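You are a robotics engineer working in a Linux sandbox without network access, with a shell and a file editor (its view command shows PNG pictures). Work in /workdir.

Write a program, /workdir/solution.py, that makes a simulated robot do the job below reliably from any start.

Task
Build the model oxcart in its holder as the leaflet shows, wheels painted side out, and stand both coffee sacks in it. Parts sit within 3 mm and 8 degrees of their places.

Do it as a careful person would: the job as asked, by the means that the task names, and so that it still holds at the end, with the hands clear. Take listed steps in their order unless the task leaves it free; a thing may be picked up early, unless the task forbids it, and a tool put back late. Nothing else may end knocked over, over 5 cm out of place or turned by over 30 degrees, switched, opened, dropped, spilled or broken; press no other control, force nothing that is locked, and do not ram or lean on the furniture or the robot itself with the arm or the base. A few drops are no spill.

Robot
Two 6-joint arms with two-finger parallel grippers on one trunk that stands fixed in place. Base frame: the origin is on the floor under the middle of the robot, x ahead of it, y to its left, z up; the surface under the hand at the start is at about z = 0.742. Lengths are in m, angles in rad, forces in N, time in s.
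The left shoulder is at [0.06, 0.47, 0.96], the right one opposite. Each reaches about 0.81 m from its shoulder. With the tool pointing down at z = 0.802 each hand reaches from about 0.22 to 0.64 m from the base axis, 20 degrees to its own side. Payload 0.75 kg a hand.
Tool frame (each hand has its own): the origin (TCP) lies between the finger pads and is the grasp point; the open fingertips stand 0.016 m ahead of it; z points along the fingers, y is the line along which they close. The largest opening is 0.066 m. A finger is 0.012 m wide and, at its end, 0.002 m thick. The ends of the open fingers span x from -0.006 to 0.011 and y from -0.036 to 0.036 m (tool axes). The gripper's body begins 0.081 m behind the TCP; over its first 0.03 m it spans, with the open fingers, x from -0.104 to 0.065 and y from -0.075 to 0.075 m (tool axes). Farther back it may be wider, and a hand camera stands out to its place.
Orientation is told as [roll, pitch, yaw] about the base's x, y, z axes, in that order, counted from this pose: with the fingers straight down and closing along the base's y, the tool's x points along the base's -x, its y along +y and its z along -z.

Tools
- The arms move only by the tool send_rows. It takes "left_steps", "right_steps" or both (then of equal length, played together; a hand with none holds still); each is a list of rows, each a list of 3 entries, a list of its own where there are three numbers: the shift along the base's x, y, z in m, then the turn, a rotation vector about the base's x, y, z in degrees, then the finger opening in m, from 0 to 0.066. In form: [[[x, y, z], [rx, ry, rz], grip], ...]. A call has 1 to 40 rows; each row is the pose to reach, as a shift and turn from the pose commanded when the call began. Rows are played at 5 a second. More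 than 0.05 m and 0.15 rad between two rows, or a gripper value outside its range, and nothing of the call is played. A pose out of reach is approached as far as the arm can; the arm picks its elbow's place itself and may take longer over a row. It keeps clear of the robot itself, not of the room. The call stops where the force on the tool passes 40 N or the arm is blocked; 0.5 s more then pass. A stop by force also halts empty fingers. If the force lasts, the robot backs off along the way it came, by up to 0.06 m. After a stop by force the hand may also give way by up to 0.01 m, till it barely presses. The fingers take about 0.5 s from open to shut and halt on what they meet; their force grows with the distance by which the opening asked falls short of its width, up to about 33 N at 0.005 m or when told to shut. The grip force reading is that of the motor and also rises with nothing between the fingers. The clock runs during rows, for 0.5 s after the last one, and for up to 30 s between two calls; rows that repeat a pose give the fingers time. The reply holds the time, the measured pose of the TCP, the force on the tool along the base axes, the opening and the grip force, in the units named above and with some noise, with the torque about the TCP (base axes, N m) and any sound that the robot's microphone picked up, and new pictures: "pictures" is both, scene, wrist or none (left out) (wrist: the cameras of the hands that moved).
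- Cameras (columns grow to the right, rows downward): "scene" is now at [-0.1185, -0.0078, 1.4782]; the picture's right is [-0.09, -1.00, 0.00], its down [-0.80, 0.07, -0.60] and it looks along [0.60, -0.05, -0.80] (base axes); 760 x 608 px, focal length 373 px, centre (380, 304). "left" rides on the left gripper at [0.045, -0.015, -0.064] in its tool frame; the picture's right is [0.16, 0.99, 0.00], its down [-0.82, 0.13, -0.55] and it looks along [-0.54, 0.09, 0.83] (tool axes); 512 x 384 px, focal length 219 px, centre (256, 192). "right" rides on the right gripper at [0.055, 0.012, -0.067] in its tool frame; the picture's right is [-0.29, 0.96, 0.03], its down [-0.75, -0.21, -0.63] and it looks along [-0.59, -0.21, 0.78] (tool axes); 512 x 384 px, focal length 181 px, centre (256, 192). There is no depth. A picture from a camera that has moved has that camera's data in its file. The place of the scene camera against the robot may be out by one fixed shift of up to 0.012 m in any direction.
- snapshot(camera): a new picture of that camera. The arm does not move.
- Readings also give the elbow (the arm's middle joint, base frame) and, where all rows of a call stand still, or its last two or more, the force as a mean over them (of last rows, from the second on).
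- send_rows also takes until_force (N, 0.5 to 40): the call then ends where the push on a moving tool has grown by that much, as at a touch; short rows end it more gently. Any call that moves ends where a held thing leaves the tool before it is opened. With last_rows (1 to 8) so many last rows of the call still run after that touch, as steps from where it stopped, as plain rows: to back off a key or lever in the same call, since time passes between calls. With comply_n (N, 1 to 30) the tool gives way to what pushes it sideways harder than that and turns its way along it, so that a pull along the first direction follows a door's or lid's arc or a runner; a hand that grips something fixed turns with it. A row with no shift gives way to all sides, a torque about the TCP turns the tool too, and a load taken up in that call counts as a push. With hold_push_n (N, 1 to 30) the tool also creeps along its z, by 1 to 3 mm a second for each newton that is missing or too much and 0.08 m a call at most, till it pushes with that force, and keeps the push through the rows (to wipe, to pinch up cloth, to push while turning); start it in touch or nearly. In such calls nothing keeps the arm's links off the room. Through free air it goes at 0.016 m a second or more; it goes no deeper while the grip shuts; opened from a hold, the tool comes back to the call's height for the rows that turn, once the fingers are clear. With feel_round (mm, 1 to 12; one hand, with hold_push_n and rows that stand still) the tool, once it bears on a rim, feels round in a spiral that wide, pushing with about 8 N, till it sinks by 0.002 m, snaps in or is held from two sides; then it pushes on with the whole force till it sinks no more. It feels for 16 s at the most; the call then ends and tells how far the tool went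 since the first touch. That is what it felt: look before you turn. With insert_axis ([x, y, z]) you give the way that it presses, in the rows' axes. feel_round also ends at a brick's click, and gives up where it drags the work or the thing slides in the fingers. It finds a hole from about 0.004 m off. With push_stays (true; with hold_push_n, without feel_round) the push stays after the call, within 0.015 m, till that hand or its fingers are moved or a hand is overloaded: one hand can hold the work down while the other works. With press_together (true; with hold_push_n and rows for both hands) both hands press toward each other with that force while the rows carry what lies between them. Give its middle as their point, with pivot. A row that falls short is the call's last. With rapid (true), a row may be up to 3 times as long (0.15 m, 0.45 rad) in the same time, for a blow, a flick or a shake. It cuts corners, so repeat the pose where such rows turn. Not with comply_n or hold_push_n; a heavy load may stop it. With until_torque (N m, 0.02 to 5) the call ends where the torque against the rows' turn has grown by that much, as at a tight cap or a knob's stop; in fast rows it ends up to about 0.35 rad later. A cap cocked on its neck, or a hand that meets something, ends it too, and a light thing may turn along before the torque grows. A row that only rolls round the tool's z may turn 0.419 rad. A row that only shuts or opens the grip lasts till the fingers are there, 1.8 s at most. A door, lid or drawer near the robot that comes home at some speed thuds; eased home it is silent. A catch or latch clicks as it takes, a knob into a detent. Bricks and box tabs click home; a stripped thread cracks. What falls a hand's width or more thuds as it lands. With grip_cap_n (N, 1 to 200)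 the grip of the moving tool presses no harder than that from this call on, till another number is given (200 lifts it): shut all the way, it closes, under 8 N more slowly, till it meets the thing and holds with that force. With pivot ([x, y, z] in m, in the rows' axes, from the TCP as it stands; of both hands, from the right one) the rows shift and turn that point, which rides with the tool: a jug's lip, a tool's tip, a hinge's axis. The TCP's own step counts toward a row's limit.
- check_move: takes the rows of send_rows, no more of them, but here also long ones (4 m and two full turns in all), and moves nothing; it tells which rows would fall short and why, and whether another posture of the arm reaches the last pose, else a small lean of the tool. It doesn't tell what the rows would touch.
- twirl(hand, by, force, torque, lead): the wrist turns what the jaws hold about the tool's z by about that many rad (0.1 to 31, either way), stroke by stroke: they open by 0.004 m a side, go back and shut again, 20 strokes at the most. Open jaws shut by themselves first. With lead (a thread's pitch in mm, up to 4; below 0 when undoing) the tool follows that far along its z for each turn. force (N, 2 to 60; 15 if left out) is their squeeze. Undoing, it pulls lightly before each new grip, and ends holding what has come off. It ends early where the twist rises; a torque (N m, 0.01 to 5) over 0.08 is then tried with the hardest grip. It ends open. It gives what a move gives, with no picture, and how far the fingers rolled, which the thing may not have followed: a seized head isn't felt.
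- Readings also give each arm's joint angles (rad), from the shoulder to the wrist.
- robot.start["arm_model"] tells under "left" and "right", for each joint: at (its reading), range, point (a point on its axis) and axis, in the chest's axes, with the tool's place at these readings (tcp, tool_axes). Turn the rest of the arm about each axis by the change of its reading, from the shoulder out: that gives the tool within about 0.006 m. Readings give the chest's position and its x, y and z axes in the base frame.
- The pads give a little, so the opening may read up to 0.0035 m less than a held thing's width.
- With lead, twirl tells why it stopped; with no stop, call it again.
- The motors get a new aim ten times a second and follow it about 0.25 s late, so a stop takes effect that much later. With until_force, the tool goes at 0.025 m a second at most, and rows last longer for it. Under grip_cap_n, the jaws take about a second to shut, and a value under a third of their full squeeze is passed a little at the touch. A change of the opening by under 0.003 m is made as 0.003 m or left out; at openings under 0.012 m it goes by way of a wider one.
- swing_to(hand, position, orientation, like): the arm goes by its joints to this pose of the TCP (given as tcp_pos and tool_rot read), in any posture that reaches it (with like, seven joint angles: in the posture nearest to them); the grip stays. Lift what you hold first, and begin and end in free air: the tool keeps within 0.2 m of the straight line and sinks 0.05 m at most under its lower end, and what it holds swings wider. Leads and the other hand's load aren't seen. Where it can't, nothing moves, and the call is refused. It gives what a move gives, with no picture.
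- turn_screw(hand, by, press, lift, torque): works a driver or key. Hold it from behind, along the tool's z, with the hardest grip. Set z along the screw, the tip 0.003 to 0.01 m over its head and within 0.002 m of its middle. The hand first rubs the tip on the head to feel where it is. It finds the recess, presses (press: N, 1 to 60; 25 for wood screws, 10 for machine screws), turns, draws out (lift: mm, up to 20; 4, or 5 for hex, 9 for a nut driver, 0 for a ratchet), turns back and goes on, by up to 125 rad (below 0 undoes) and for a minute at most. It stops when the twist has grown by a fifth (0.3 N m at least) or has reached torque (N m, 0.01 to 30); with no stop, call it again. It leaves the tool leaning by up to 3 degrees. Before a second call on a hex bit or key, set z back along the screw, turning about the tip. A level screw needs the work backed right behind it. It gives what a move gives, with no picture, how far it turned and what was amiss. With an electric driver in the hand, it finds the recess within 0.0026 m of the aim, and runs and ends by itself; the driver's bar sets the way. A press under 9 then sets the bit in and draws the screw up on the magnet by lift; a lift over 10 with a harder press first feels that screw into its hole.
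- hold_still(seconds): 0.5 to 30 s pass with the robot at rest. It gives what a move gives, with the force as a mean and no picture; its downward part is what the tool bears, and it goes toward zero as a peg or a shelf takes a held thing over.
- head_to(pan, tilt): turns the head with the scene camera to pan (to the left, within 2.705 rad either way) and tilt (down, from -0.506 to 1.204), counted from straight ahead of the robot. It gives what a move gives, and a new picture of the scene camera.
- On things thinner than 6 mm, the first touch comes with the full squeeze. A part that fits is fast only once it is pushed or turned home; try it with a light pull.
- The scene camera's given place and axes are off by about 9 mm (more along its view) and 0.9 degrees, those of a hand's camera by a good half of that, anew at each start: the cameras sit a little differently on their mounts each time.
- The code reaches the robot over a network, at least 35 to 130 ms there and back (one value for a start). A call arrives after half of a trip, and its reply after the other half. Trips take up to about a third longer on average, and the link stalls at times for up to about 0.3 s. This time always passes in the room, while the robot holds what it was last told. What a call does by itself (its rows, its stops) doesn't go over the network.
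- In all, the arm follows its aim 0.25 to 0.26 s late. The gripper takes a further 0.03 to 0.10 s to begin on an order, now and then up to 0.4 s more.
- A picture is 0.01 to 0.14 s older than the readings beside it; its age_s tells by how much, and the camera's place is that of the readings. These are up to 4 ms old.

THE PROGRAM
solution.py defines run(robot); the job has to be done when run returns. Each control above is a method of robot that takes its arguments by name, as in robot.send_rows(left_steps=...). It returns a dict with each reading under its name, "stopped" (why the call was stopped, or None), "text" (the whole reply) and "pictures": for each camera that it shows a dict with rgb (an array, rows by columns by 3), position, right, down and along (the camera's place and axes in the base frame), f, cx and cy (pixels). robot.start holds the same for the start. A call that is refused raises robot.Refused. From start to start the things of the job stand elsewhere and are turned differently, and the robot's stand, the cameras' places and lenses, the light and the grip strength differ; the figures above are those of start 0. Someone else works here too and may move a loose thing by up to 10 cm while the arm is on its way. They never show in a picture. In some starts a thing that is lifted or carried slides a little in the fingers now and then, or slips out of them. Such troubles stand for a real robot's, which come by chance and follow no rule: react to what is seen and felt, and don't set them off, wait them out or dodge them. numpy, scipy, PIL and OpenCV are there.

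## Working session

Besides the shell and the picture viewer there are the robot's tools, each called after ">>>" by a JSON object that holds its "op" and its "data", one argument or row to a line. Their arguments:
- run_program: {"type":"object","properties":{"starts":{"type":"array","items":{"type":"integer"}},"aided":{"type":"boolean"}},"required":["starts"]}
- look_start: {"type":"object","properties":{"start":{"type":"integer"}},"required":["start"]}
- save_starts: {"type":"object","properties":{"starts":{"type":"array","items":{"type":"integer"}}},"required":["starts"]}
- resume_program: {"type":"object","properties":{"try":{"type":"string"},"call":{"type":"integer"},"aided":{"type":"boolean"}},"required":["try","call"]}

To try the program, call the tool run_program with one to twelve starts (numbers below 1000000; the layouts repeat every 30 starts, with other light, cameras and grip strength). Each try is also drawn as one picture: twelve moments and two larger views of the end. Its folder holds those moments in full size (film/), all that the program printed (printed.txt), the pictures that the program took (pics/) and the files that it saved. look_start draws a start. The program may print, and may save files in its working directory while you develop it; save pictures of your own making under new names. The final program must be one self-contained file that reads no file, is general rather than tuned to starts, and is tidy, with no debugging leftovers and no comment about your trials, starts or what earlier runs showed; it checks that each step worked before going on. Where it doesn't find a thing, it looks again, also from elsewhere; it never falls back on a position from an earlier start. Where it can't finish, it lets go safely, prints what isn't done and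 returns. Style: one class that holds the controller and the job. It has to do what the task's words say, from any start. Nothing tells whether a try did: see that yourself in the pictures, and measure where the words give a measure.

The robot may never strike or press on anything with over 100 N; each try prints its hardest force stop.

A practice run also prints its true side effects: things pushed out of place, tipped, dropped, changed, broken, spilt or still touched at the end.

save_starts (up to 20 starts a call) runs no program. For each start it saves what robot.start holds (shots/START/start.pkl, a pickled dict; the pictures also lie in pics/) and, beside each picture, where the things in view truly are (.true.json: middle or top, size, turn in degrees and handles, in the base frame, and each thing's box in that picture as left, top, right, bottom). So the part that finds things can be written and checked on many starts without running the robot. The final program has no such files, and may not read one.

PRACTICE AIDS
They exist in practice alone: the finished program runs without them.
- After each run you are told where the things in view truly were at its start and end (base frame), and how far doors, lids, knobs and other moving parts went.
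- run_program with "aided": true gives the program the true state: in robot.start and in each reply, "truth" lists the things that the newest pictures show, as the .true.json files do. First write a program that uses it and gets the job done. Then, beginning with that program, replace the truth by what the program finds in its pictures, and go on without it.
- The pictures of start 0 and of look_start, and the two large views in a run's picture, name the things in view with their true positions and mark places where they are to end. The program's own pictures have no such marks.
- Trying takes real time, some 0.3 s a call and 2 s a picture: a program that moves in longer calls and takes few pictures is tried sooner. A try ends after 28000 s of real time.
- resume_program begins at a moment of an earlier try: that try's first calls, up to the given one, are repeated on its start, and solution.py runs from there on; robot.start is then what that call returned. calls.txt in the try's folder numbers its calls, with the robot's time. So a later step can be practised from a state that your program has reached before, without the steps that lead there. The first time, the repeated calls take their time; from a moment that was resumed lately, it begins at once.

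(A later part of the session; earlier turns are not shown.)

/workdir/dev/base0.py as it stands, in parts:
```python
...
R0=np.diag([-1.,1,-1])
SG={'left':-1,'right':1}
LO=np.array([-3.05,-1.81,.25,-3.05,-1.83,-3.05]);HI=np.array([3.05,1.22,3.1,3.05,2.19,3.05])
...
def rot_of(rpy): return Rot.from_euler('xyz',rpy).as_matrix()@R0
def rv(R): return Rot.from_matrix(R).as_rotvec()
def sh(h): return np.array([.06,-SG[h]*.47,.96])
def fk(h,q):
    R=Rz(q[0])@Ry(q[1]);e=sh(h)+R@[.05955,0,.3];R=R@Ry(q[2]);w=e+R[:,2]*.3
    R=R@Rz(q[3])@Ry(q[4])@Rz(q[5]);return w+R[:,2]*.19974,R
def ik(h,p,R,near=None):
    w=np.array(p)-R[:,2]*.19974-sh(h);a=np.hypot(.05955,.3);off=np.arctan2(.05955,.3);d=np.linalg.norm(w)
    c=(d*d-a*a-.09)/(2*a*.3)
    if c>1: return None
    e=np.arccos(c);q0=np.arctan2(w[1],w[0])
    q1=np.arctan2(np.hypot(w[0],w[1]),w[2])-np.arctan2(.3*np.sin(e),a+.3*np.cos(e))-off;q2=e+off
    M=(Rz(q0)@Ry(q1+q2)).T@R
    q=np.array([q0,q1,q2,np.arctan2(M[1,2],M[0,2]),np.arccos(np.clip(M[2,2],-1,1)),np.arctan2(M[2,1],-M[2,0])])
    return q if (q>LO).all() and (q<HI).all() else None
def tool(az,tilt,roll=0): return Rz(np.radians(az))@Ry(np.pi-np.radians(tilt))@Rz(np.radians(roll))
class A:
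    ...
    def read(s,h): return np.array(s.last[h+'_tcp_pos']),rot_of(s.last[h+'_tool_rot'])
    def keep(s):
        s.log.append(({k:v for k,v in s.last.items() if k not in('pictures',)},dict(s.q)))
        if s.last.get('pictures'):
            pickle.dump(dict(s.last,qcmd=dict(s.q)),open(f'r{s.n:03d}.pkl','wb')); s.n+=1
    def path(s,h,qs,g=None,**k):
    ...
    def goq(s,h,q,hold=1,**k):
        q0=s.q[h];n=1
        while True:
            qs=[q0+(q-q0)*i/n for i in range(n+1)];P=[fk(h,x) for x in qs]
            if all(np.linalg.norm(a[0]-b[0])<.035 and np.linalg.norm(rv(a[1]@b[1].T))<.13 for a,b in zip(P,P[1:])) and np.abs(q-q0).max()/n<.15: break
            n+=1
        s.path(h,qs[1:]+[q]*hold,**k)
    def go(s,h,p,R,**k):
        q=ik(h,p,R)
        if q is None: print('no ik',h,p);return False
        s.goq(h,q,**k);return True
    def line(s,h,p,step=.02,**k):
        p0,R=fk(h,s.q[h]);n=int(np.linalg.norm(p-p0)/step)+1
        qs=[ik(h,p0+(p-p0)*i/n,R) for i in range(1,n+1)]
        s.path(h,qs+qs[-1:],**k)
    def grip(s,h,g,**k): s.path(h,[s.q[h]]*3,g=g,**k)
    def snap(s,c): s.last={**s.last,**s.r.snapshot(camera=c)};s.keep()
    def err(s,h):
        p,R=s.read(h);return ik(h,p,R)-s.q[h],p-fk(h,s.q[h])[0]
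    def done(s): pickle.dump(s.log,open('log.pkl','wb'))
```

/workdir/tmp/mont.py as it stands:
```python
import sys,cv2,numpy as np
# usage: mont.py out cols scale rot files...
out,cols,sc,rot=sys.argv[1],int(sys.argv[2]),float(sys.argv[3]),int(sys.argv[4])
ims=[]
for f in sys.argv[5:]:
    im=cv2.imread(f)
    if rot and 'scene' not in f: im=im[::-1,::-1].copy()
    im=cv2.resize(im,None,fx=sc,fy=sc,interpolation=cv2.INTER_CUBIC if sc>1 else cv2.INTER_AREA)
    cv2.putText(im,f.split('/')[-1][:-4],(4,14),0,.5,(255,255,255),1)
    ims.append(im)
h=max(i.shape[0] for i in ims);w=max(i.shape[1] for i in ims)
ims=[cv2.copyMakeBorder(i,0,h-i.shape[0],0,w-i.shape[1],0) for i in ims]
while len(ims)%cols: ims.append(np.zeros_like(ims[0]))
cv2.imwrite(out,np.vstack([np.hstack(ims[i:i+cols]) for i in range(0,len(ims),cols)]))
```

```bash
cd /workdir; cat > tmp/an2.py <<'E'
import sys;sys.path.insert(0,'dev')
from base0 import *
D=sys.argv[1];L=pickle.load(open(D+'/log.pkl','rb'))
h='left';B=np.array([[.67,.74,0],[.74,-.67,0],[0,0,1]])
np.set_printoptions(precision=1);E=[]
for i,(r,q) in enumerate(L):
    j=np.delete(r[h+'_joint angles'],2)*[-1,1,1,-1,1,-1];p,R=fk(h,j)
    e=np.r_[B@(r[h+'_tcp_pos']-p),B@rv(rot_of(r[h+'_tool_rot'])@R.T)]*1000;E.append(e)
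    if 4<i<21: print(e,r[h+'_joint angles'],r[h+'_tool_rot'],r[h+'_elbow'],r[h+'_tcp_pos'])
print(np.std(E,0),np.mean(E,0))
for s in range(8):
    d=pickle.load(open(f'shots/{s}/start.pkl','rb'))
    print([(ik(h,d[h+'_tcp_pos'],rot_of(d[h+'_tool_rot']))-ik(h,d[h+'_tcp_pos'],R0))*1000 for h in SG if ik(h,d[h+'_tcp_pos'],R0) is not None])
E
python3 tmp/an2.py runs/006_start12
```

```text
[ 0.9  0.3  0.  -1.3  0.8  3.7] [0.723, 0.628, 0.0, 1.206, 0.016, 0.798, -0.021] [-0.005, -0.511, -0.731] [0.2289, 0.3219, 1.168] [0.5179, 0.0641, 0.9154]
[-0.5  0.3  0.  -1.2 -0.1 -0.5] [0.721, 0.628, 0.0, 1.206, 0.016, 0.798, -0.023] [-0.005, -0.511, -0.735] [0.2289, 0.3219, 1.168] [0.5178, 0.064, 0.9154]
[-0.5  0.3  0.  -1.2 -0.1 -0.5] [0.721, 0.628, 0.0, 1.206, 0.016, 0.798, -0.023] [-0.005, -0.511, -0.735] [0.2289, 0.3219, 1.168] [0.5178, 0.064, 0.9154]
[-0.5  0.3  0.  -1.2 -0.1 -0.5] [0.721, 0.628, 0.0, 1.206, 0.016, 0.798, -0.023] [-0.005, -0.511, -0.735] [0.2289, 0.3219, 1.168] [0.5178, 0.064, 0.9154]
[-0.5  0.3  0.  -1.2 -0.1 -0.5] [0.721, 0.628, 0.0, 1.206, 0.016, 0.798, -0.023] [-0.005, -0.511, -0.735] [0.2289, 0.3219, 1.168] [0.5178, 0.064, 0.9154]
[ 0.8  0.5  0.  -1.2  0.3  2.1] [0.723, 0.628, 0.0, 1.206, 0.017, 0.798, -0.024] [-0.005, -0.511, -0.735] [0.2289, 0.3219, 1.168] [0.5178, 0.0638, 0.9154]
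[ 0.8  0.5  0.  -1.2  0.3  2.1] [0.723, 0.628, 0.0, 1.206, 0.017, 0.798, -0.024] [-0.005, -0.511, -0.735] [0.2289, 0.3219, 1.168] [0.5178, 0.0638, 0.9154]
[ 0.8  0.5  0.  -1.2  0.3  2.1] [0.723, 0.628, 0.0, 1.206, 0.017, 0.798, -0.024] [-0.005, -0.511, -0.735] [0.2289, 0.3219, 1.168] [0.5178, 0.0638, 0.9154]
[-0.2  0.4  0.  -2.2  0.3 -0.9] [0.721, 0.628, 0.0, 1.206, 0.019, 0.798, -0.028] [-0.005, -0.512, -0.739] [0.2289, 0.3219, 1.168] [0.5177, 0.0638, 0.9154]
[-0.2  0.4  0.  -2.2  0.3 -0.9] [0.721, 0.628, 0.0, 1.206, 0.019, 0.798, -0.028] [-0.005, -0.512, -0.739] [0.2289, 0.3219, 1.168] [0.5177, 0.0638, 0.9154]
[-0.2  0.4  0.  -2.2  0.3 -0.9] [0.721, 0.628, 0.0, 1.206, 0.019, 0.798, -0.028] [-0.005, -0.512, -0.739] [0.2289, 0.3219, 1.168] [0.5177, 0.0638, 0.9154]
[-0.2  0.4  0.  -2.2  0.3 -0.9] [0.721, 0.628, 0.0, 1.206, 0.019, 0.798, -0.028] [-0.005, -0.512, -0.739] [0.2289, 0.3219, 1.168] [0.5177, 0.0638, 0.9154]
[ 0.3  0.4  0.  -2.2 -0.7  0.8] [0.721, 0.628, 0.0, 1.206, 0.019, 0.798, -0.03] [-0.005, -0.512, -0.739] [0.2289, 0.3219, 1.168] [0.5181, 0.0642, 0.9154]
[ 0.4  0.5  0.  -2.2 -0.7  0.8] [0.721, 0.628, 0.0, 1.206, 0.019, 0.798, -0.03] [-0.005, -0.512, -0.739] [0.2289, 0.3219, 1.168] [0.5182, 0.0642, 0.9154]
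[-0.3  0.2  0.2 -2.1 -0.2  0.9] [0.717, 0.628, 0.0, 1.206, 0.021, 0.798, -0.033] [-0.005, -0.512, -0.737] [0.2289, 0.3219, 1.168] [0.519, 0.0655, 0.9156]
[ 0.3  0.2 -0.1 -0.2 -1.3  1.5] [0.723, 0.585, 0.0, 1.319, 0.021, 0.744, -0.028] [-0.009, -0.494, -0.735] [0.2221, 0.328, 1.177] [0.5034, 0.0753, 0.9031]
[0.3 0.2 0.4 1.2 0.7 0.9] [-0.   0.1  0.  -0.8 -0.2  0.6]
[array([ -0.2,  10.2, -13.3,   0.5,  18. ,   1.8]), array([ -0.1,  15. , -23.1,   0.2,  26.5,  -5.1])]
[array([  0.1,   9.9, -10.8,  -0.2,  15.9,   2.2]), array([  0.6,  20.5, -34.8,  -1.6,  34. ,  -3.7])]
[array([  0.3,  11.1, -13. ,  -0.5,  18.1,   2.2]), array([  1. ,  14.6, -24.4,  -2.4,  25.2,  -4.3])]
[array([  1.5,  13.3, -21.2,  -3.7,  23.1,   8.1]), array([  0. ,  12.6, -18.1,  -0.1,  23.3,  -4. ])]
[array([  0.7,  10.2, -14.4,  -1.6,  18.3,   3.7]), array([  1. ,  10.1, -12.9,  -2. ,  17.6,  -3.1])]
[array([ -0.1,  10.1, -12.3,   0.2,  17.5,   1.9]), array([ -0.2,  14.9, -23.3,   0.4,  26.2,  -3.2])]
[array([  0.4,  13.2, -19. ,  -0.8,  22.4,   2.3]), array([  0.3,  12.5, -16.3,  -0.5,  21.6,  -2.8])]
[array([ -0.9,  11.2, -15.1,   1.9,  20. ,   3.2]), array([  0.3,  13.4, -20.7,  -0.6,  23. ,  -1.9])]
```

```bash
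cd /workdir; python3 - <<'E'
s=open('dev/base0.py').read()
s=s.replace("""    return q if (q>LO)""","""    if abs(q[3])>np.pi/2:
        wr=lambda x:(x+np.pi)%(2*np.pi)-np.pi
        q=np.r_[q[:3],wr(q[3]+np.pi),-q[4],wr(q[5]+np.pi)]
    return q if (q>LO)""")
s+='''    def swing(s,h,p,R):
        q=ik(h,p,R);like=np.insert(q*[SG[h],1,1,SG[h],1,SG[h]],2,0)
        s.last=s.r.swing_to(hand=h,position=list(map(float,p)),orientation=Rot.from_matrix(R@R0).as_euler('xyz').tolist(),like=like.tolist());s.q[h]=q;s.keep()
    def settle(s,h,p,R,n=4):
        qt=ik(h,p,R)
        for i in range(n):
            e=qt-ik(h,*s.read(h))
            if np.linalg.norm(s.read(h)[0]-p)<.001: break
            s.path(h,[s.q[h]+e]*2)
    def rel(s,h,d,**k): s.line(h,fk(h,s.q[h])[0]+d,**k)
    def lookpose(s,h,tgt,dist,R):
        c,M=s.cam[h];return np.array(tgt)-R@(c+M[:,2]*dist)+R@M[:,1]*dist*.3
'''
open('dev/base0.py','w').write(s)
E
cat dev/base0.py - > solution.py <<'E'
def run(robot):
    a=A(robot);f=open('log.txt','w');T=robot.start['truth']
    home={'left':([.35,.35,1.0],tool(-20,0)),'right':([.35,-.35,1.0],tool(20,0))}
    def th(n,i=0): return [t for t in T if t['name']==n][i]
    def show(h,t,dz,yaw,ext,rolls,name,g=.04):
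        o='left' if h=='right' else 'right';sg=SG[h]
        p=np.array(t['centre'])+[0,0,dz];yaw=(yaw+90)%180-90;R=tool(yaw,0)
        a.go(h,p+[0,0,.15],R,g=g);a.line(h,p+[0,0,.05]);a.settle(h,p+[0,0,.05],R);print(name,'above',a.n,file=f);a.snap(h)
        a.rel(h,[0,0,-.05],pictures='wrist');qg=a.q[h].copy();a.grip(h,0,pictures='wrist');print('gap',a.last[h+'_finger_gap'],a.last[h+'_gripper_force'],file=f)
        a.rel(h,[0,0,.18],pictures='wrist');qu=a.q[h].copy()
        c=np.array([.35,0,.95]);Ro=tool(sg*58,0)
        a.swing(h,c-tool(sg*58,90)[:,2]*.06,tool(sg*58,90))
        po=c-Ro@[.04,0,.012];a.go(o,po,Ro);a.settle(o,po,Ro)
        for e in ext:
            for r in rolls:
                Rh=tool(sg*58,90,r);a.go(h,c-Rh[:,2]*e,Rh);a.snap(o)
        Rh=tool(sg*58,90);a.go(h,c-Rh[:,2]*.06,Rh);a.go(o,*home[o])
        a.swing(h,*fk(h,qu));a.line(h,fk(h,qg)[0]+[0,0,.003]);a.grip(h,g);a.rel(h,[0,0,.18]);a.swing(h,*home[h])
    try:
        for h in SG: a.swing(h,*home[h]);print(a.err(h),file=f)
        a.snap('scene')
        show('left',th('grooved post',3),.03,88,[.035],[-170,-125,-80,-35,10,55,100,145],'post',.03)
        show('left',th('ox yoke'),.012,69,[.03],[-90,-45,0,45,90],'yoke')
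        show('left',th('painted wheel'),.018,0,[.02],[0],'wheel',.05) if 0 else None
        show('left',th('axle collar'),.013,0,[.012],[0,90],'collar')
        show('left',th('linchpin',1),.011,-62,[.012],[0,45,90],'pin')
        show('right',th('end board',1),.025,4,[.025],[-90,0,90],'end',.025)
    finally:
        a.done()
E
```

```text
(no output)
```

>>> {"op": "run_program", "data": {
  "starts": [12],
  "aided": true
}}

```text
start 12: the program crashed; ended at 18 s after 14 calls; force stops 0; side effects: cart post is still touched; picture: runs/007_start12/film.png
truly, at the start (base frame, m): painted wheel middle [0.357, 0.267, 0.759], turned 72.0 degrees; axle collar middle [0.336, 0.388, 0.752], turned -166.0 degrees; painted wheel middle [0.329, -0.131, 0.759], turned -130.0 degrees; axle collar middle [0.287, 0.172, 0.752], turned -135.0 degrees; grooved post middle [0.539, 0.527, 0.799], turned 88.0 degrees; grooved post middle [0.538, 0.478, 0.799], turned -2.0 degrees; grooved post middle [0.536, 0.429, 0.799], turned 88.0 degrees; grooved post middle [0.534, 0.381, 0.799], turned 88.0 degrees; linchpin middle [0.616, 0.158, 0.754], turned 111.0 degrees; linchpin middle [0.522, 0.262, 0.754], turned -62.0 degrees; linchpin middle [0.686, 0.146, 0.754], turned -61.0 degrees; side board middle [0.521, -0.089, 0.783], turned 4.0 degrees; side board middle [0.526, -0.166, 0.783], turned 4.0 degrees; end board middle [0.524, -0.127, 0.783], turned -176.0 degrees; end board middle [0.529, -0.205, 0.783], turned -176.0 degrees; ox yoke middle [0.293, 0.517, 0.759], turned 69.0 degrees
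truly, at the end (base frame, m): painted wheel middle [0.357, 0.267, 0.759], turned 72.0 degrees; axle collar middle [0.336, 0.388, 0.752], turned -166.0 degrees; painted wheel middle [0.329, -0.131, 0.759], turned -130.0 degrees; axle collar middle [0.287, 0.172, 0.752], turned -135.0 degrees; grooved post middle [0.538, 0.526, 0.799], turned 87.0 degrees; grooved post middle [0.536, 0.478, 0.799], turned -3.0 degrees; grooved post middle [0.533, 0.429, 0.799], turned 87.0 degrees; grooved post middle [0.534, 0.381, 0.961], turned 89.0 degrees; side board middle [0.521, -0.089, 0.783], turned 4.0 degrees; side board middle [0.526, -0.166, 0.783], turned 4.0 degrees; end board middle [0.524, -0.127, 0.783], turned -176.0 degrees; end board middle [0.529, -0.205, 0.783], turned -176.0 degrees; ox yoke middle [0.293, 0.517, 0.759], turned 69.0 degrees; little coffee sack middle [0.399, -0.365, 0.782], turned -18.0 degrees; little coffee sack middle [0.44, -0.293, 0.782], turned 71.0 degrees; post block middle [0.505, 0.455, 0.76], turned -93.0 degrees
solution.py:106: UserWarning: Gimbal lock detected. Setting third angle to zero since it is not possible to uniquely determine all angles.
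  show('left',th('grooved post',3),.03,88,[.035],[-170,-125,-80,-35,10,55,100,145],'post',.03)
Traceback (most recent call last):
  File "solution.py", line 106, in run
    show('left',th('grooved post',3),.03,88,[.035],[-170,-125,-80,-35,10,55,100,145],'post',.03)
    ~~~~^^^^^^^^^^^^^^^^^^^^^^^^^^^^^^^^^^^^^^^^^^^^^^^^^^^^^^^^^^^^^^^^^^^^^^^^^^^^^^^^^^^^^^^^
  File "solution.py", line 96, in show
    a.swing(h,c-tool(sg*58,90)[:,2]*.06,tool(sg*58,90))
    ~~~~~~~^^^^^^^^^^^^^^^^^^^^^^^^^^^^^^^^^^^^^^^^^^^^
  File "solution.py", line 75, in swing
    s.last=s.r.swing_to(hand=h,position=list(map(float,p)),orientation=Rot.from_matrix(R@R0).as_euler('xyz').tolist(),like=like.tolist());s.q[h]=q;s.keep()
           ~~~~~~~~~~~~^^^^^^^^^^^^^^^^^^^^^^^^^^^^^^^^^^^^^^^^^^^^^^^^^^^^^^^^^^^^^^^^^^^^^^^^^^^^^^^^^^^^^^^^^^^^^^^^^^^^^^^^^^^^^^^^^^
Refused: it found no way there; nothing moved
```

```bash
cd /workdir; D=$(ls -d runs/*start12 | tail -1); cat $D/log.txt | cut -c1-400; ls $D/pics | grep png | tr '\n' ' '
```

```text
(array([ 0.0005,  0.0193, -0.0016, -0.0031,  0.0031, -0.0039]), array([ 0.0003, -0.0006, -0.0056]))
(array([ 0.0059,  0.0173,  0.0037, -0.002 ,  0.0001,  0.0083]), array([-0.0009,  0.0012, -0.0065]))
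post above 2
gap 0.0082 33.3
000_left.png 000_right.png 000_scene.png 003_scene.png 011_left.png 012_left.png 014_left.png 015_left.png 
```

```bash
cd /workdir; python3 tmp/mont.py tmp/m.png 2 1.5 1 runs/007_start12/pics/01*_left.png; sed -i 's/a.swing(h,c-tool/a.go(h,c-tool/; s/a.swing(h,\*fk(h,qu))/a.goq(h,qu)/; s/th(.grooved post.,3),.03,/th("grooved post",3),.028,/' solution.py
```

```text
(no output)
```

View /workdir/tmp/m.png

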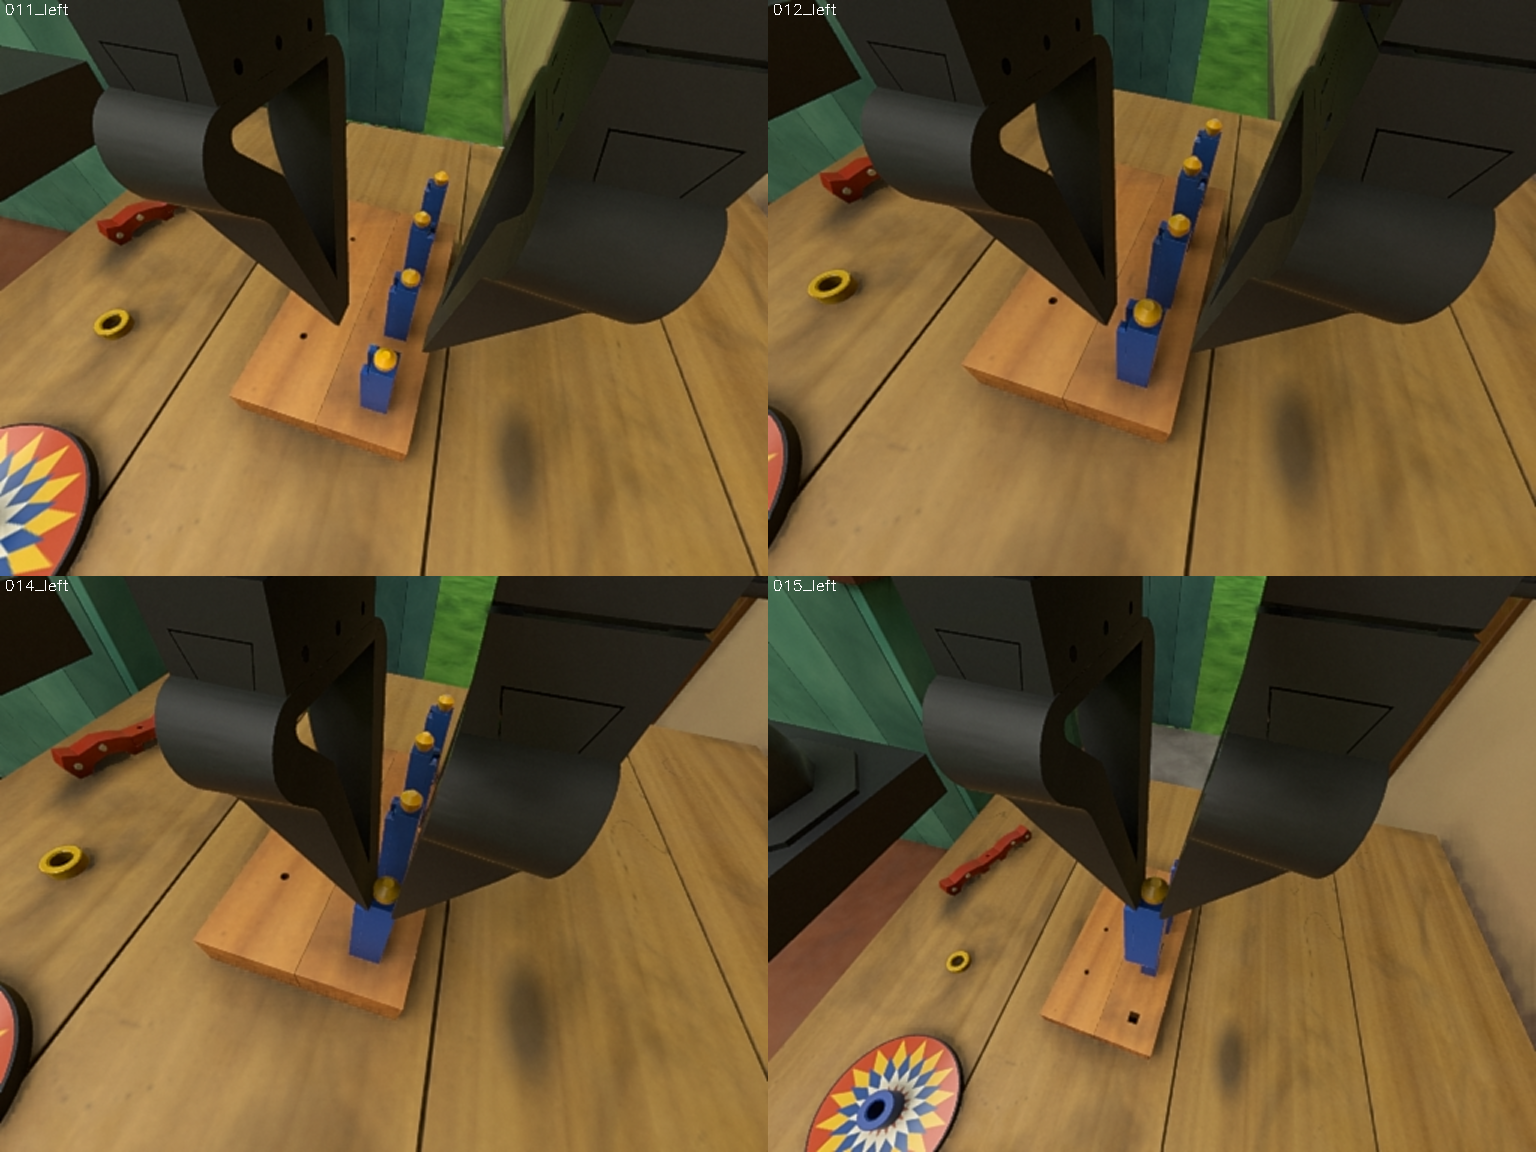

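>>> {"op": "run_program", "data": {
  "starts": [12],
  "aided": true
}}

```text
start 12: the program ran to its end; ended at 276 s after 152 calls; force stops 0; side effects: none; picture: runs/008_start12/film.png
truly, at the start (base frame, m): painted wheel middle [0.357, 0.267, 0.759], turned 72.0 degrees; axle collar middle [0.336, 0.388, 0.752], turned -166.0 degrees; painted wheel middle [0.329, -0.131, 0.759], turned -130.0 degrees; axle collar middle [0.287, 0.172, 0.752], turned -135.0 degrees; grooved post middle [0.539, 0.527, 0.799], turned 88.0 degrees; grooved post middle [0.538, 0.478, 0.799], turned -2.0 degrees; grooved post middle [0.536, 0.429, 0.799], turned 88.0 degrees; grooved post middle [0.534, 0.381, 0.799], turned 88.0 degrees; linchpin middle [0.616, 0.158, 0.754], turned 111.0 degrees; linchpin middle [0.522, 0.262, 0.754], turned -62.0 degrees; linchpin middle [0.686, 0.146, 0.754], turned -61.0 degrees; side board middle [0.521, -0.089, 0.783], turned 4.0 degrees; side board middle [0.526, -0.166, 0.783], turned 4.0 degrees; end board middle [0.524, -0.127, 0.783], turned -176.0 degrees; end board middle [0.529, -0.205, 0.783], turned -176.0 degrees; ox yoke middle [0.293, 0.517, 0.759], turned 69.0 degrees
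truly, at the end (base frame, m): painted wheel middle [0.357, 0.267, 0.759], turned 72.0 degrees; axle collar middle [0.336, 0.386, 0.752], turned -166.0 degrees; painted wheel middle [0.329, -0.131, 0.759], turned -130.0 degrees; axle collar middle [0.287, 0.172, 0.752], turned -135.0 degrees; grooved post middle [0.539, 0.527, 0.799], turned 87.0 degrees; grooved post middle [0.537, 0.478, 0.799], turned -2.0 degrees; grooved post middle [0.534, 0.43, 0.799], turned 87.0 degrees; grooved post middle [0.49, 0.385, 0.781], turned 86.0 degrees; linchpin middle [0.522, 0.262, 0.754], turned -62.0 degrees; side board middle [0.521, -0.089, 0.783], turned 4.0 degrees; side board middle [0.526, -0.166, 0.783], turned 4.0 degrees; end board middle [0.524, -0.127, 0.783], turned -176.0 degrees; end board middle [0.528, -0.205, 0.783], turned -177.0 degrees; ox yoke middle [0.293, 0.516, 0.759], turned 67.0 degrees; little coffee sack middle [0.399, -0.365, 0.782], turned -18.0 degrees; little coffee sack middle [0.44, -0.293, 0.782], turned 71.0 degrees
STOP clock: 123.0
left_tcp_pos: [0.2922, 0.5157, 0.8268]
left_tool_rot: [0.005, 0.005, 1.206]
left_contact_force: [-0.5, 0.2, -0.5]
left_wrist_torque: [0.04, -0.13, 0.0]
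left_finger_gap: 0.0
left_gripper_force: 25.5
left_joint angles: [-0.195, -0.026, 0.0, 2.496, 0.003, 0.679, 1.005]
left_elbow: [0.1109, 0.48, 1.2609]
right_tcp_pos: [0.3489, -0.3486, 0.9937]
right_tool_rot: [-0.004, 0.021, 0.344]
right_contact_force: [0.1, -0.7, -0.4]
right_wrist_torque: [0.03, 0.03, -0.01]
right_finger_gap: 0.0659
right_gripper_force: 0.1
right_joint angles: [0.4, -0.11, 0.0, 1.922, -0.003, 1.353, 0.056]
right_elbow: [0.084, -0.46, 1.2652]
left joints allow a turn about the tool's z of: [4.014, -1.92]
chest position: [-0.0, 0.0002, 0.96]
chest axes: [[1.0, 0.0, 0.0], [0.0, 1.0, 0.0], [0.0, 0.0, 1.0]]
head pan, tilt: [0.155, 1.025]
heard: thud
stopped in row 7 (left hand): the held thing left the tool; the commanded pose is now the measured one
```

```bash
cd /workdir; D=$(ls -d runs/*start12 | tail -1); cat $D/log.txt | cut -c1-400; ls $D/pics | grep png | tr '\n' ' '
```

```text
(array([-0.0006,  0.0192, -0.0001, -0.0011,  0.0019, -0.0054]), array([ 0.0002, -0.0005, -0.006 ]))
(array([ 0.0056,  0.0204,  0.0007, -0.0028,  0.0031,  0.0093]), array([-0.0005,  0.0011, -0.0066]))
post above 2
gap 0.0145 32.5
yoke above 14
gap 0.0149 33.3
collar above 23
gap 0.0202 33.1
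pin above 29
gap 0.0 24.2
end above 36
gap 0.0 25.9
000_left.png 000_right.png 000_scene.png 003_scene.png 011_left.png 012_left.png 014_left.png 015_left.png 026_right.png 028_right.png 030_right.png 033_right.png 035_right.png 037_right.png 040_right.png 042_right.png 056_left.png 057_left.png 058_left.png 059_left.png 070_right.png 072_right.png 074_right.png 077_right.png 079_right.png 092_left.png 093_left.png 094_left.png 095_left.png 105_right.png 108_right.png 124_left.png 125_left.png 126_left.png 127_left.png 137_right.png 139_right.png 141_right.png 157_right.png 158_right.png 159_right.png 160_right.png 170_left.png 172_left.png 174_left.png 
```

```bash
cd /workdir; cat > tmp/crop.py <<'E'
import sys,cv2,numpy as np
# crop.py out cols scale x0 y0 x1 y1 files (rotated 180)
out,cols,sc=sys.argv[1],int(sys.argv[2]),float(sys.argv[3]);x0,y0,x1,y1=map(int,sys.argv[4:8])
ims=[]
for f in sys.argv[8:]:
    im=cv2.imread(f)
    if 'scene' not in f: im=im[::-1,::-1]
    im=(255*(im[y0:y1,x0:x1]/255)**.7).astype('u1')
    im=cv2.resize(im,None,fx=sc,fy=sc,interpolation=cv2.INTER_CUBIC)
    cv2.putText(im,f.split('/')[-1][:-4],(4,14),0,.5,(255,255,255),1);ims.append(im)
while len(ims)%cols: ims.append(np.zeros_like(ims[0]))
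cv2.imwrite(out,np.vstack([np.hstack(ims[i:i+cols]) for i in range(0,len(ims),cols)]))
E
P=runs/008_start12/pics; python3 tmp/crop.py tmp/m.png 3 2.4 130 150 370 330 $P/0{26,28,30,33,35,37,40,42}_right.png $P/105_right.png;  python3 tmp/crop.py tmp/m2.png 3 1.2 0 0 512 384 $P/07?_right.png $P/108_right.png
```

```text
(no output)
```

View /workdir/tmp/m.png

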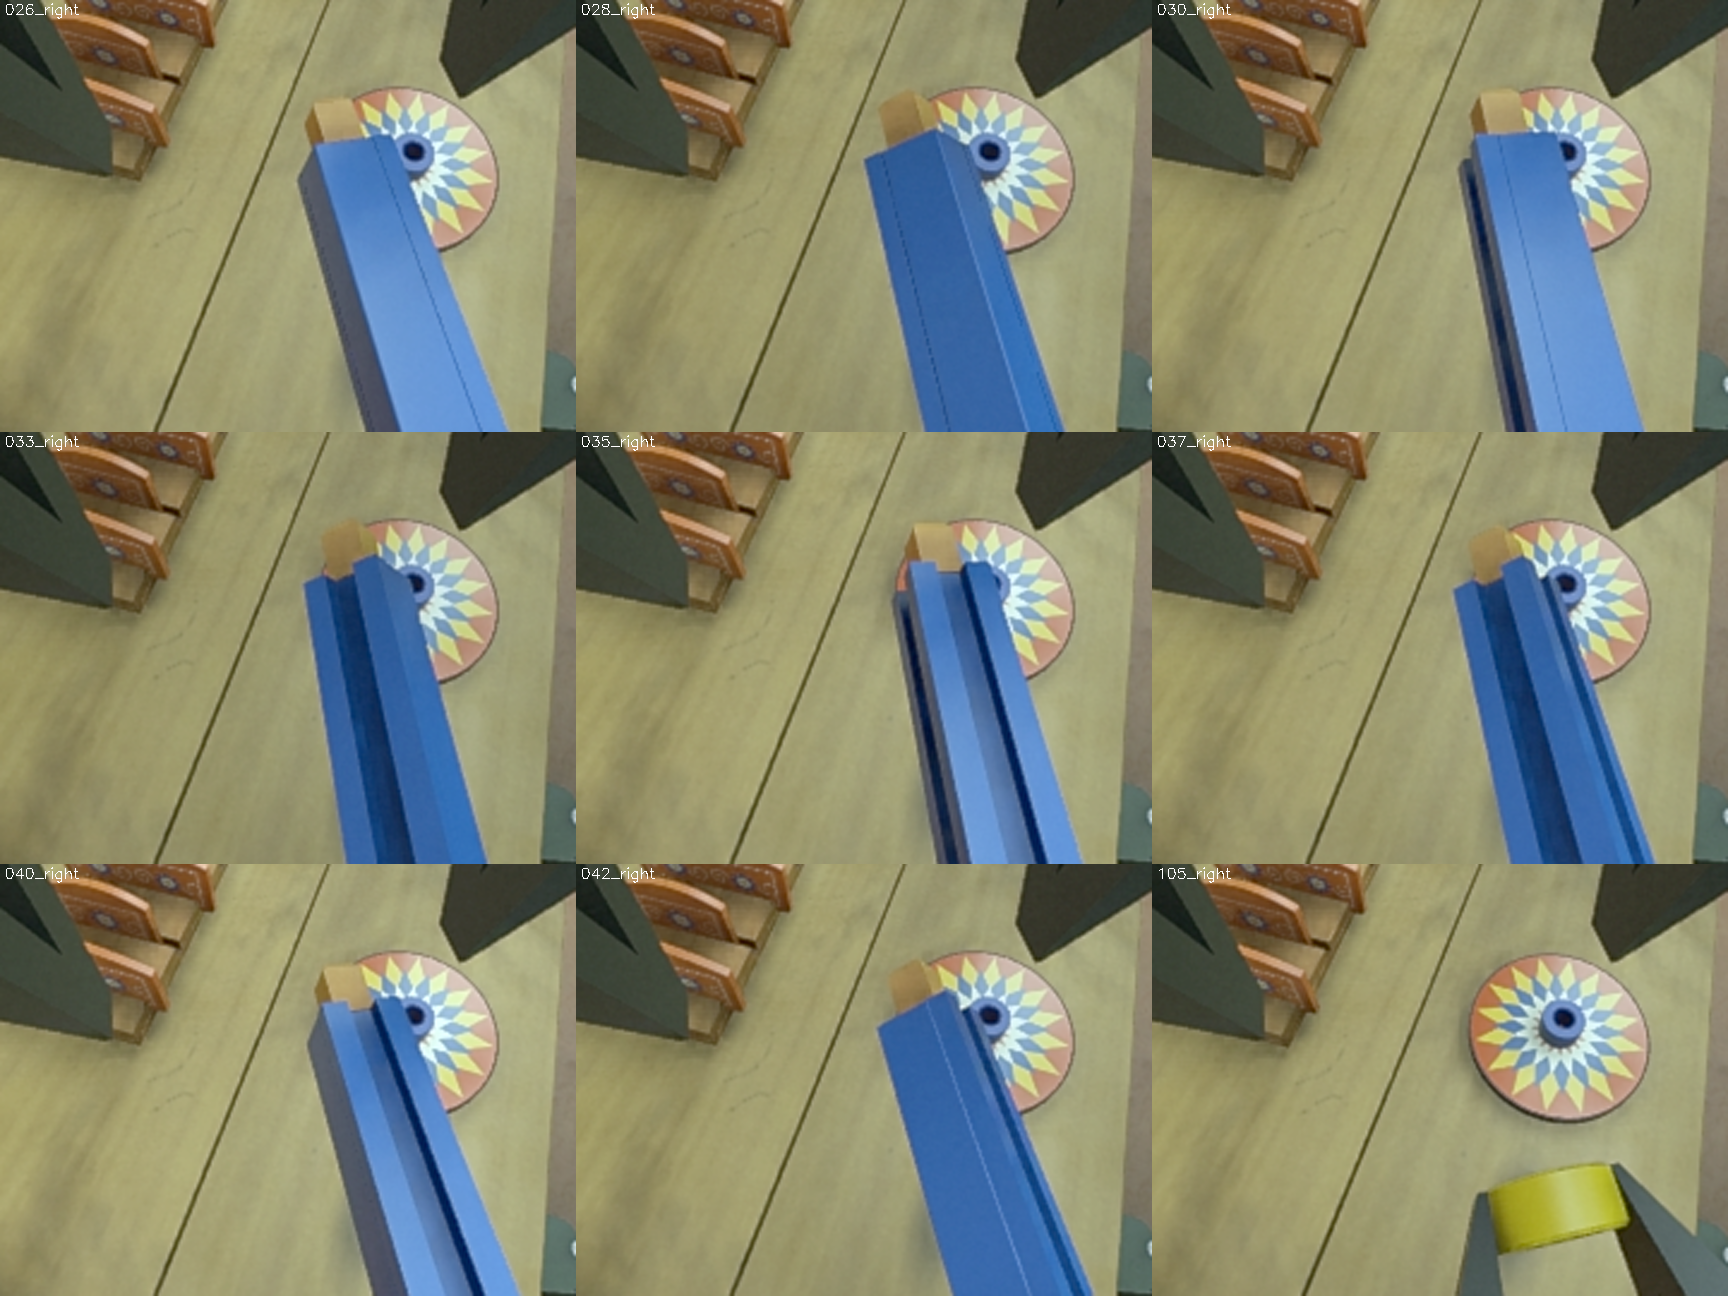

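View /workdir/tmp/m2.png

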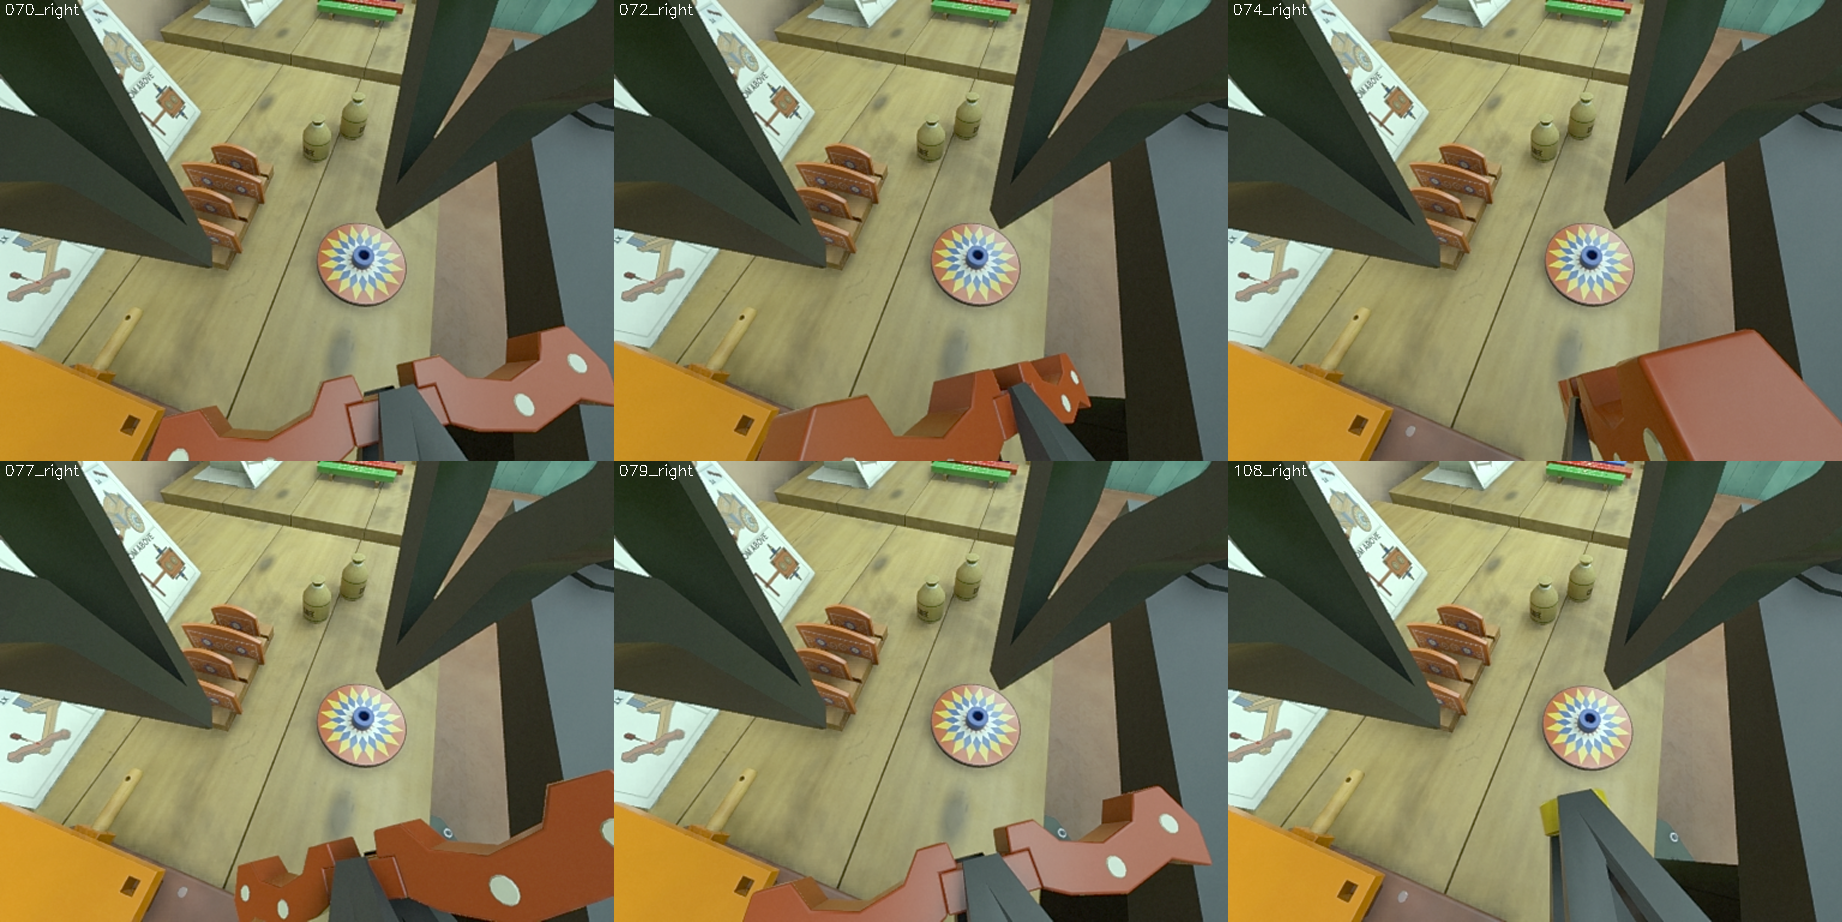

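```bash
cd /workdir; cat dev/base0.py - > solution.py <<'E'
HAND=np.array([[x,y,z] for x in(-.104,.065) for y in(-.075,.075) for z in(-.081,-.12)]+[[0,.036,.016],[0,-.036,.016],[.07,0,-.055]])
def run(robot):
    a=A(robot);f=open('log.txt','w');T=robot.start['truth'];rng=np.random.default_rng(0)
    home={'left':([.35,.38,1.02],tool(-20,0)),'right':([.35,-.38,1.02],tool(20,0))}
    def th(n,i=0): return np.array([t for t in T if t['name']==n][i]['centre'])
    zt=th('axle collar')[2]-.0045
    p=robot.start['pictures']['scene']
    def look(h,tgt,d0,d1,name,zmin=.11,rmax=60):
        for i in range(3000):
            v=tgt-sh(h);az=np.degrees(np.arctan2(v[1],v[0]))
            R=tool(az+rng.uniform(-60,60),rng.uniform(-25,50),rng.uniform(-rmax,rmax));p=a.lookpose(h,tgt,rng.uniform(d0,d1),R);q=ik(h,p,R)
            if q is None or q[4]<.3 or q[2]<.45: continue
            P=p+HAND@R.T
            if P[:,2].min()<zt+zmin or P[:,0].max()>.62 and P[:,1].min()<.2: continue
            a.goq(h,a.q[h]-[0,.2,0,0,0,0],hold=0);a.goq(h,q-[0,.2,0,0,0,0],hold=0);print(a.n,h,name,file=f);a.goq(h,q,hold=2,pictures='wrist');return
        print('none',name,file=f)
    try:
        for h in SG: a.swing(h,*home[h])
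        a.snap('scene')
        c=np.array([.545,.1,zt+.07]) if abs(th('ox yoke')[1]-.517)<.01 else np.array([.5,-.03,zt+.07])
        for h in SG:
            for i in range(22): look(h,c+[rng.uniform(-.12,0),-SG[h]*.03,0],.12,.22 if i<14 else .3,'cart',rmax=40 if i<10 else 160)
            if h=='left':
                for i in range(5): look(h,(th('grooved post',1)+th('grooved post',2))/2,.12,.2,'block',rmax=170)
                for i in range(3): look(h,th('painted wheel'),.08,.14,'wheel',.05,170)
                for i in range(3): look(h,th('linchpin',1),.08,.12,'pin',.025,60)
                for i in range(2): look(h,th('axle collar',0 if c[1]>0 else 0),.08,.12,'collar',.025 if c[1]>0 else .11,60)
                for i in range(3): look(h,th('ox yoke'),.1,.16,'yoke',.05 if c[1]>0 else .11,120)
            else:
                for i in range(6): look(h,(th('side board',1)+th('end board',0))/2,.12,.2,'rack',.09,rmax=170)
                for i in range(3): look(h,np.array([.399,-.365,.782]) if c[1]>0 else np.array([.328,-.315,.779]),.1,.16,'sack',.09,170)
            a.goq(h,a.q[h]-[0,.2,0,0,0,0]);a.go(h,*home[h])
        for h in SG:
            o='left' if h=='right' else 'right';sg=SG[h];c=np.array([.35,0,.97]);Ro=tool(sg*58,0)
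            a.go(h,c,tool(sg*58,70));a.go(o,c+[-.06,sg*.14,.0],tool(-sg*60,30))
            for g,r in((.066,0),(.066,90),(.02,45),(.02,170),(.02,-90)):
                a.go(h,c,tool(sg*58,70,r),g=g);print(a.n,o,'hand',file=f);a.snap(o)
            for g,r in((.066,0),(.02,90),(.02,170)):
                a.go(h,c+[0,0,-.05],tool(sg*58,0,r),g=g);print(a.n,o,'hand',file=f);a.snap(o)
            a.go(o,*home[o]);a.go(h,*home[h],g=.066)
    finally:
        a.done()
E
python3 - <<'E'
import json,numpy as np
S={}
for s in range(30):
    T=json.load(open(f'/workdir/shots/{s}/pics/000_scene.true.json'))['things'];d={t['name']:t['size'] for t in T}
    k=(d['ox yoke'][0]+d['painted wheel'][0]+d['side board'][0])
    zt=[t for t in T if t['name']=='ox yoke'][0]['foot_top_z'][0]
    for t in T: S.setdefault(t['name'],[]).append(np.r_[t['size'],np.array(t['foot_top_z'])-zt,t['centre'][2]-zt]/k)
k=.110/np.mean(S['painted wheel'],0)[0]
for n in S: print(n,(np.mean(S[n],0)*k*1000).round(2))
E
```

```text
painted wheel [ 1.100e+02  1.100e+02  2.404e+01 -3.000e-02  2.393e+01  1.204e+01]
axle collar [21.99 20.84  8.99  0.27  9.29  4.77]
grooved post [16.01 16.01 77.06 13.96 90.99 52.56]
linchpin [12.04 12.04 34.04  0.1  12.6   6.31]
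side board [110.67   5.06  57.08   7.95  65.03  36.38]
end board [66.68  5.06 57.08  7.95 65.03 36.38]
ox yoke [132.01  16.01  21.98   0.    22.01  11.03]
little coffee sack [ 4.301e+01  4.301e+01  7.103e+01 -7.000e-02  7.082e+01  3.530e+01]
```

>>> {"op": "run_program", "data": {
  "starts": [12,0],
  "aided": true
}}

```text
start 12: the program ran to its end; ended at 546 s after 255 calls; force stops 0; side effects: none; picture: runs/009_start12/film.png
truly, at the start (base frame, m): painted wheel middle [0.357, 0.267, 0.759], turned 72.0 degrees; axle collar middle [0.336, 0.388, 0.752], turned -166.0 degrees; painted wheel middle [0.329, -0.131, 0.759], turned -130.0 degrees; axle collar middle [0.287, 0.172, 0.752], turned -135.0 degrees; grooved post middle [0.539, 0.527, 0.799], turned 88.0 degrees; grooved post middle [0.538, 0.478, 0.799], turned -2.0 degrees; grooved post middle [0.536, 0.429, 0.799], turned 88.0 degrees; grooved post middle [0.534, 0.381, 0.799], turned 88.0 degrees; linchpin middle [0.616, 0.158, 0.754], turned 111.0 degrees; linchpin middle [0.522, 0.262, 0.754], turned -62.0 degrees; linchpin middle [0.686, 0.146, 0.754], turned -61.0 degrees; side board middle [0.521, -0.089, 0.783], turned 4.0 degrees; side board middle [0.526, -0.166, 0.783], turned 4.0 degrees; end board middle [0.524, -0.127, 0.783], turned -176.0 degrees; end board middle [0.529, -0.205, 0.783], turned -176.0 degrees; ox yoke middle [0.293, 0.517, 0.759], turned 69.0 degrees
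truly, at the end (base frame, m): painted wheel middle [0.357, 0.267, 0.759], turned 72.0 degrees; axle collar middle [0.336, 0.388, 0.752], turned -166.0 degrees; painted wheel middle [0.329, -0.131, 0.759], turned -130.0 degrees; axle collar middle [0.287, 0.172, 0.752], turned -135.0 degrees; grooved post middle [0.539, 0.527, 0.799], turned 88.0 degrees; grooved post middle [0.538, 0.478, 0.799], turned -2.0 degrees; grooved post middle [0.536, 0.429, 0.799], turned 88.0 degrees; grooved post middle [0.534, 0.381, 0.799], turned 88.0 degrees; linchpin middle [0.616, 0.158, 0.754], turned 111.0 degrees; linchpin middle [0.522, 0.262, 0.754], turned -62.0 degrees; linchpin middle [0.686, 0.146, 0.754], turned -61.0 degrees; side board middle [0.521, -0.089, 0.783], turned 4.0 degrees; side board middle [0.526, -0.166, 0.783], turned 4.0 degrees; end board middle [0.524, -0.127, 0.783], turned -176.0 degrees; end board middle [0.529, -0.205, 0.783], turned -176.0 degrees; ox yoke middle [0.293, 0.517, 0.759], turned 69.0 degrees

start 0: the program ran to its end; ended at 511 s after 240 calls; force stops 0; side effects: none; picture: runs/009_start0/film.png
truly, at the start (base frame, m): painted wheel middle [0.421, 0.247, 0.755], turned -83.0 degrees; axle collar middle [0.341, -0.005, 0.747], turned 93.0 degrees; painted wheel middle [0.375, -0.153, 0.755], turned 58.0 degrees; axle collar middle [0.517, -0.428, 0.747], turned -105.0 degrees; grooved post middle [0.61, 0.362, 0.797], turned 108.0 degrees; grooved post middle [0.626, 0.312, 0.797], turned 110.0 degrees; grooved post middle [0.642, 0.263, 0.797], turned -164.0 degrees; grooved post middle [0.658, 0.214, 0.797], turned 14.0 degrees; linchpin middle [0.37, 0.351, 0.749], turned -84.0 degrees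; linchpin middle [0.31, 0.362, 0.749], turned 145.0 degrees; linchpin middle [0.37, 0.03, 0.748], turned -76.0 degrees; side board middle [0.538, -0.175, 0.78], turned 175.0 degrees; side board middle [0.531, -0.257, 0.78], turned 175.0 degrees; end board middle [0.534, -0.216, 0.78], turned 175.0 degrees; end board middle [0.528, -0.299, 0.78], turned 175.0 degrees; ox yoke middle [0.366, 0.09, 0.754], turned -174.0 degrees
truly, at the end (base frame, m): painted wheel middle [0.421, 0.247, 0.755], turned -83.0 degrees; axle collar middle [0.341, -0.005, 0.747], turned 93.0 degrees; painted wheel middle [0.375, -0.153, 0.755], turned 58.0 degrees; axle collar middle [0.517, -0.428, 0.747], turned -105.0 degrees; grooved post middle [0.61, 0.362, 0.797], turned 108.0 degrees; grooved post middle [0.626, 0.312, 0.797], turned 110.0 degrees; grooved post middle [0.642, 0.263, 0.797], turned -164.0 degrees; grooved post middle [0.658, 0.214, 0.797], turned 14.0 degrees; linchpin middle [0.37, 0.351, 0.749], turned -84.0 degrees; linchpin middle [0.316, 0.304, 0.748], turned 153.0 degrees; linchpin middle [0.37, 0.03, 0.748], turned -76.0 degrees; side board middle [0.538, -0.175, 0.78], turned 175.0 degrees; side board middle [0.531, -0.257, 0.78], turned 175.0 degrees; end board middle [0.534, -0.216, 0.78], turned 175.0 degrees; end board middle [0.528, -0.299, 0.78], turned 175.0 degrees; ox yoke middle [0.366, 0.09, 0.754], turned -174.0 degrees
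```

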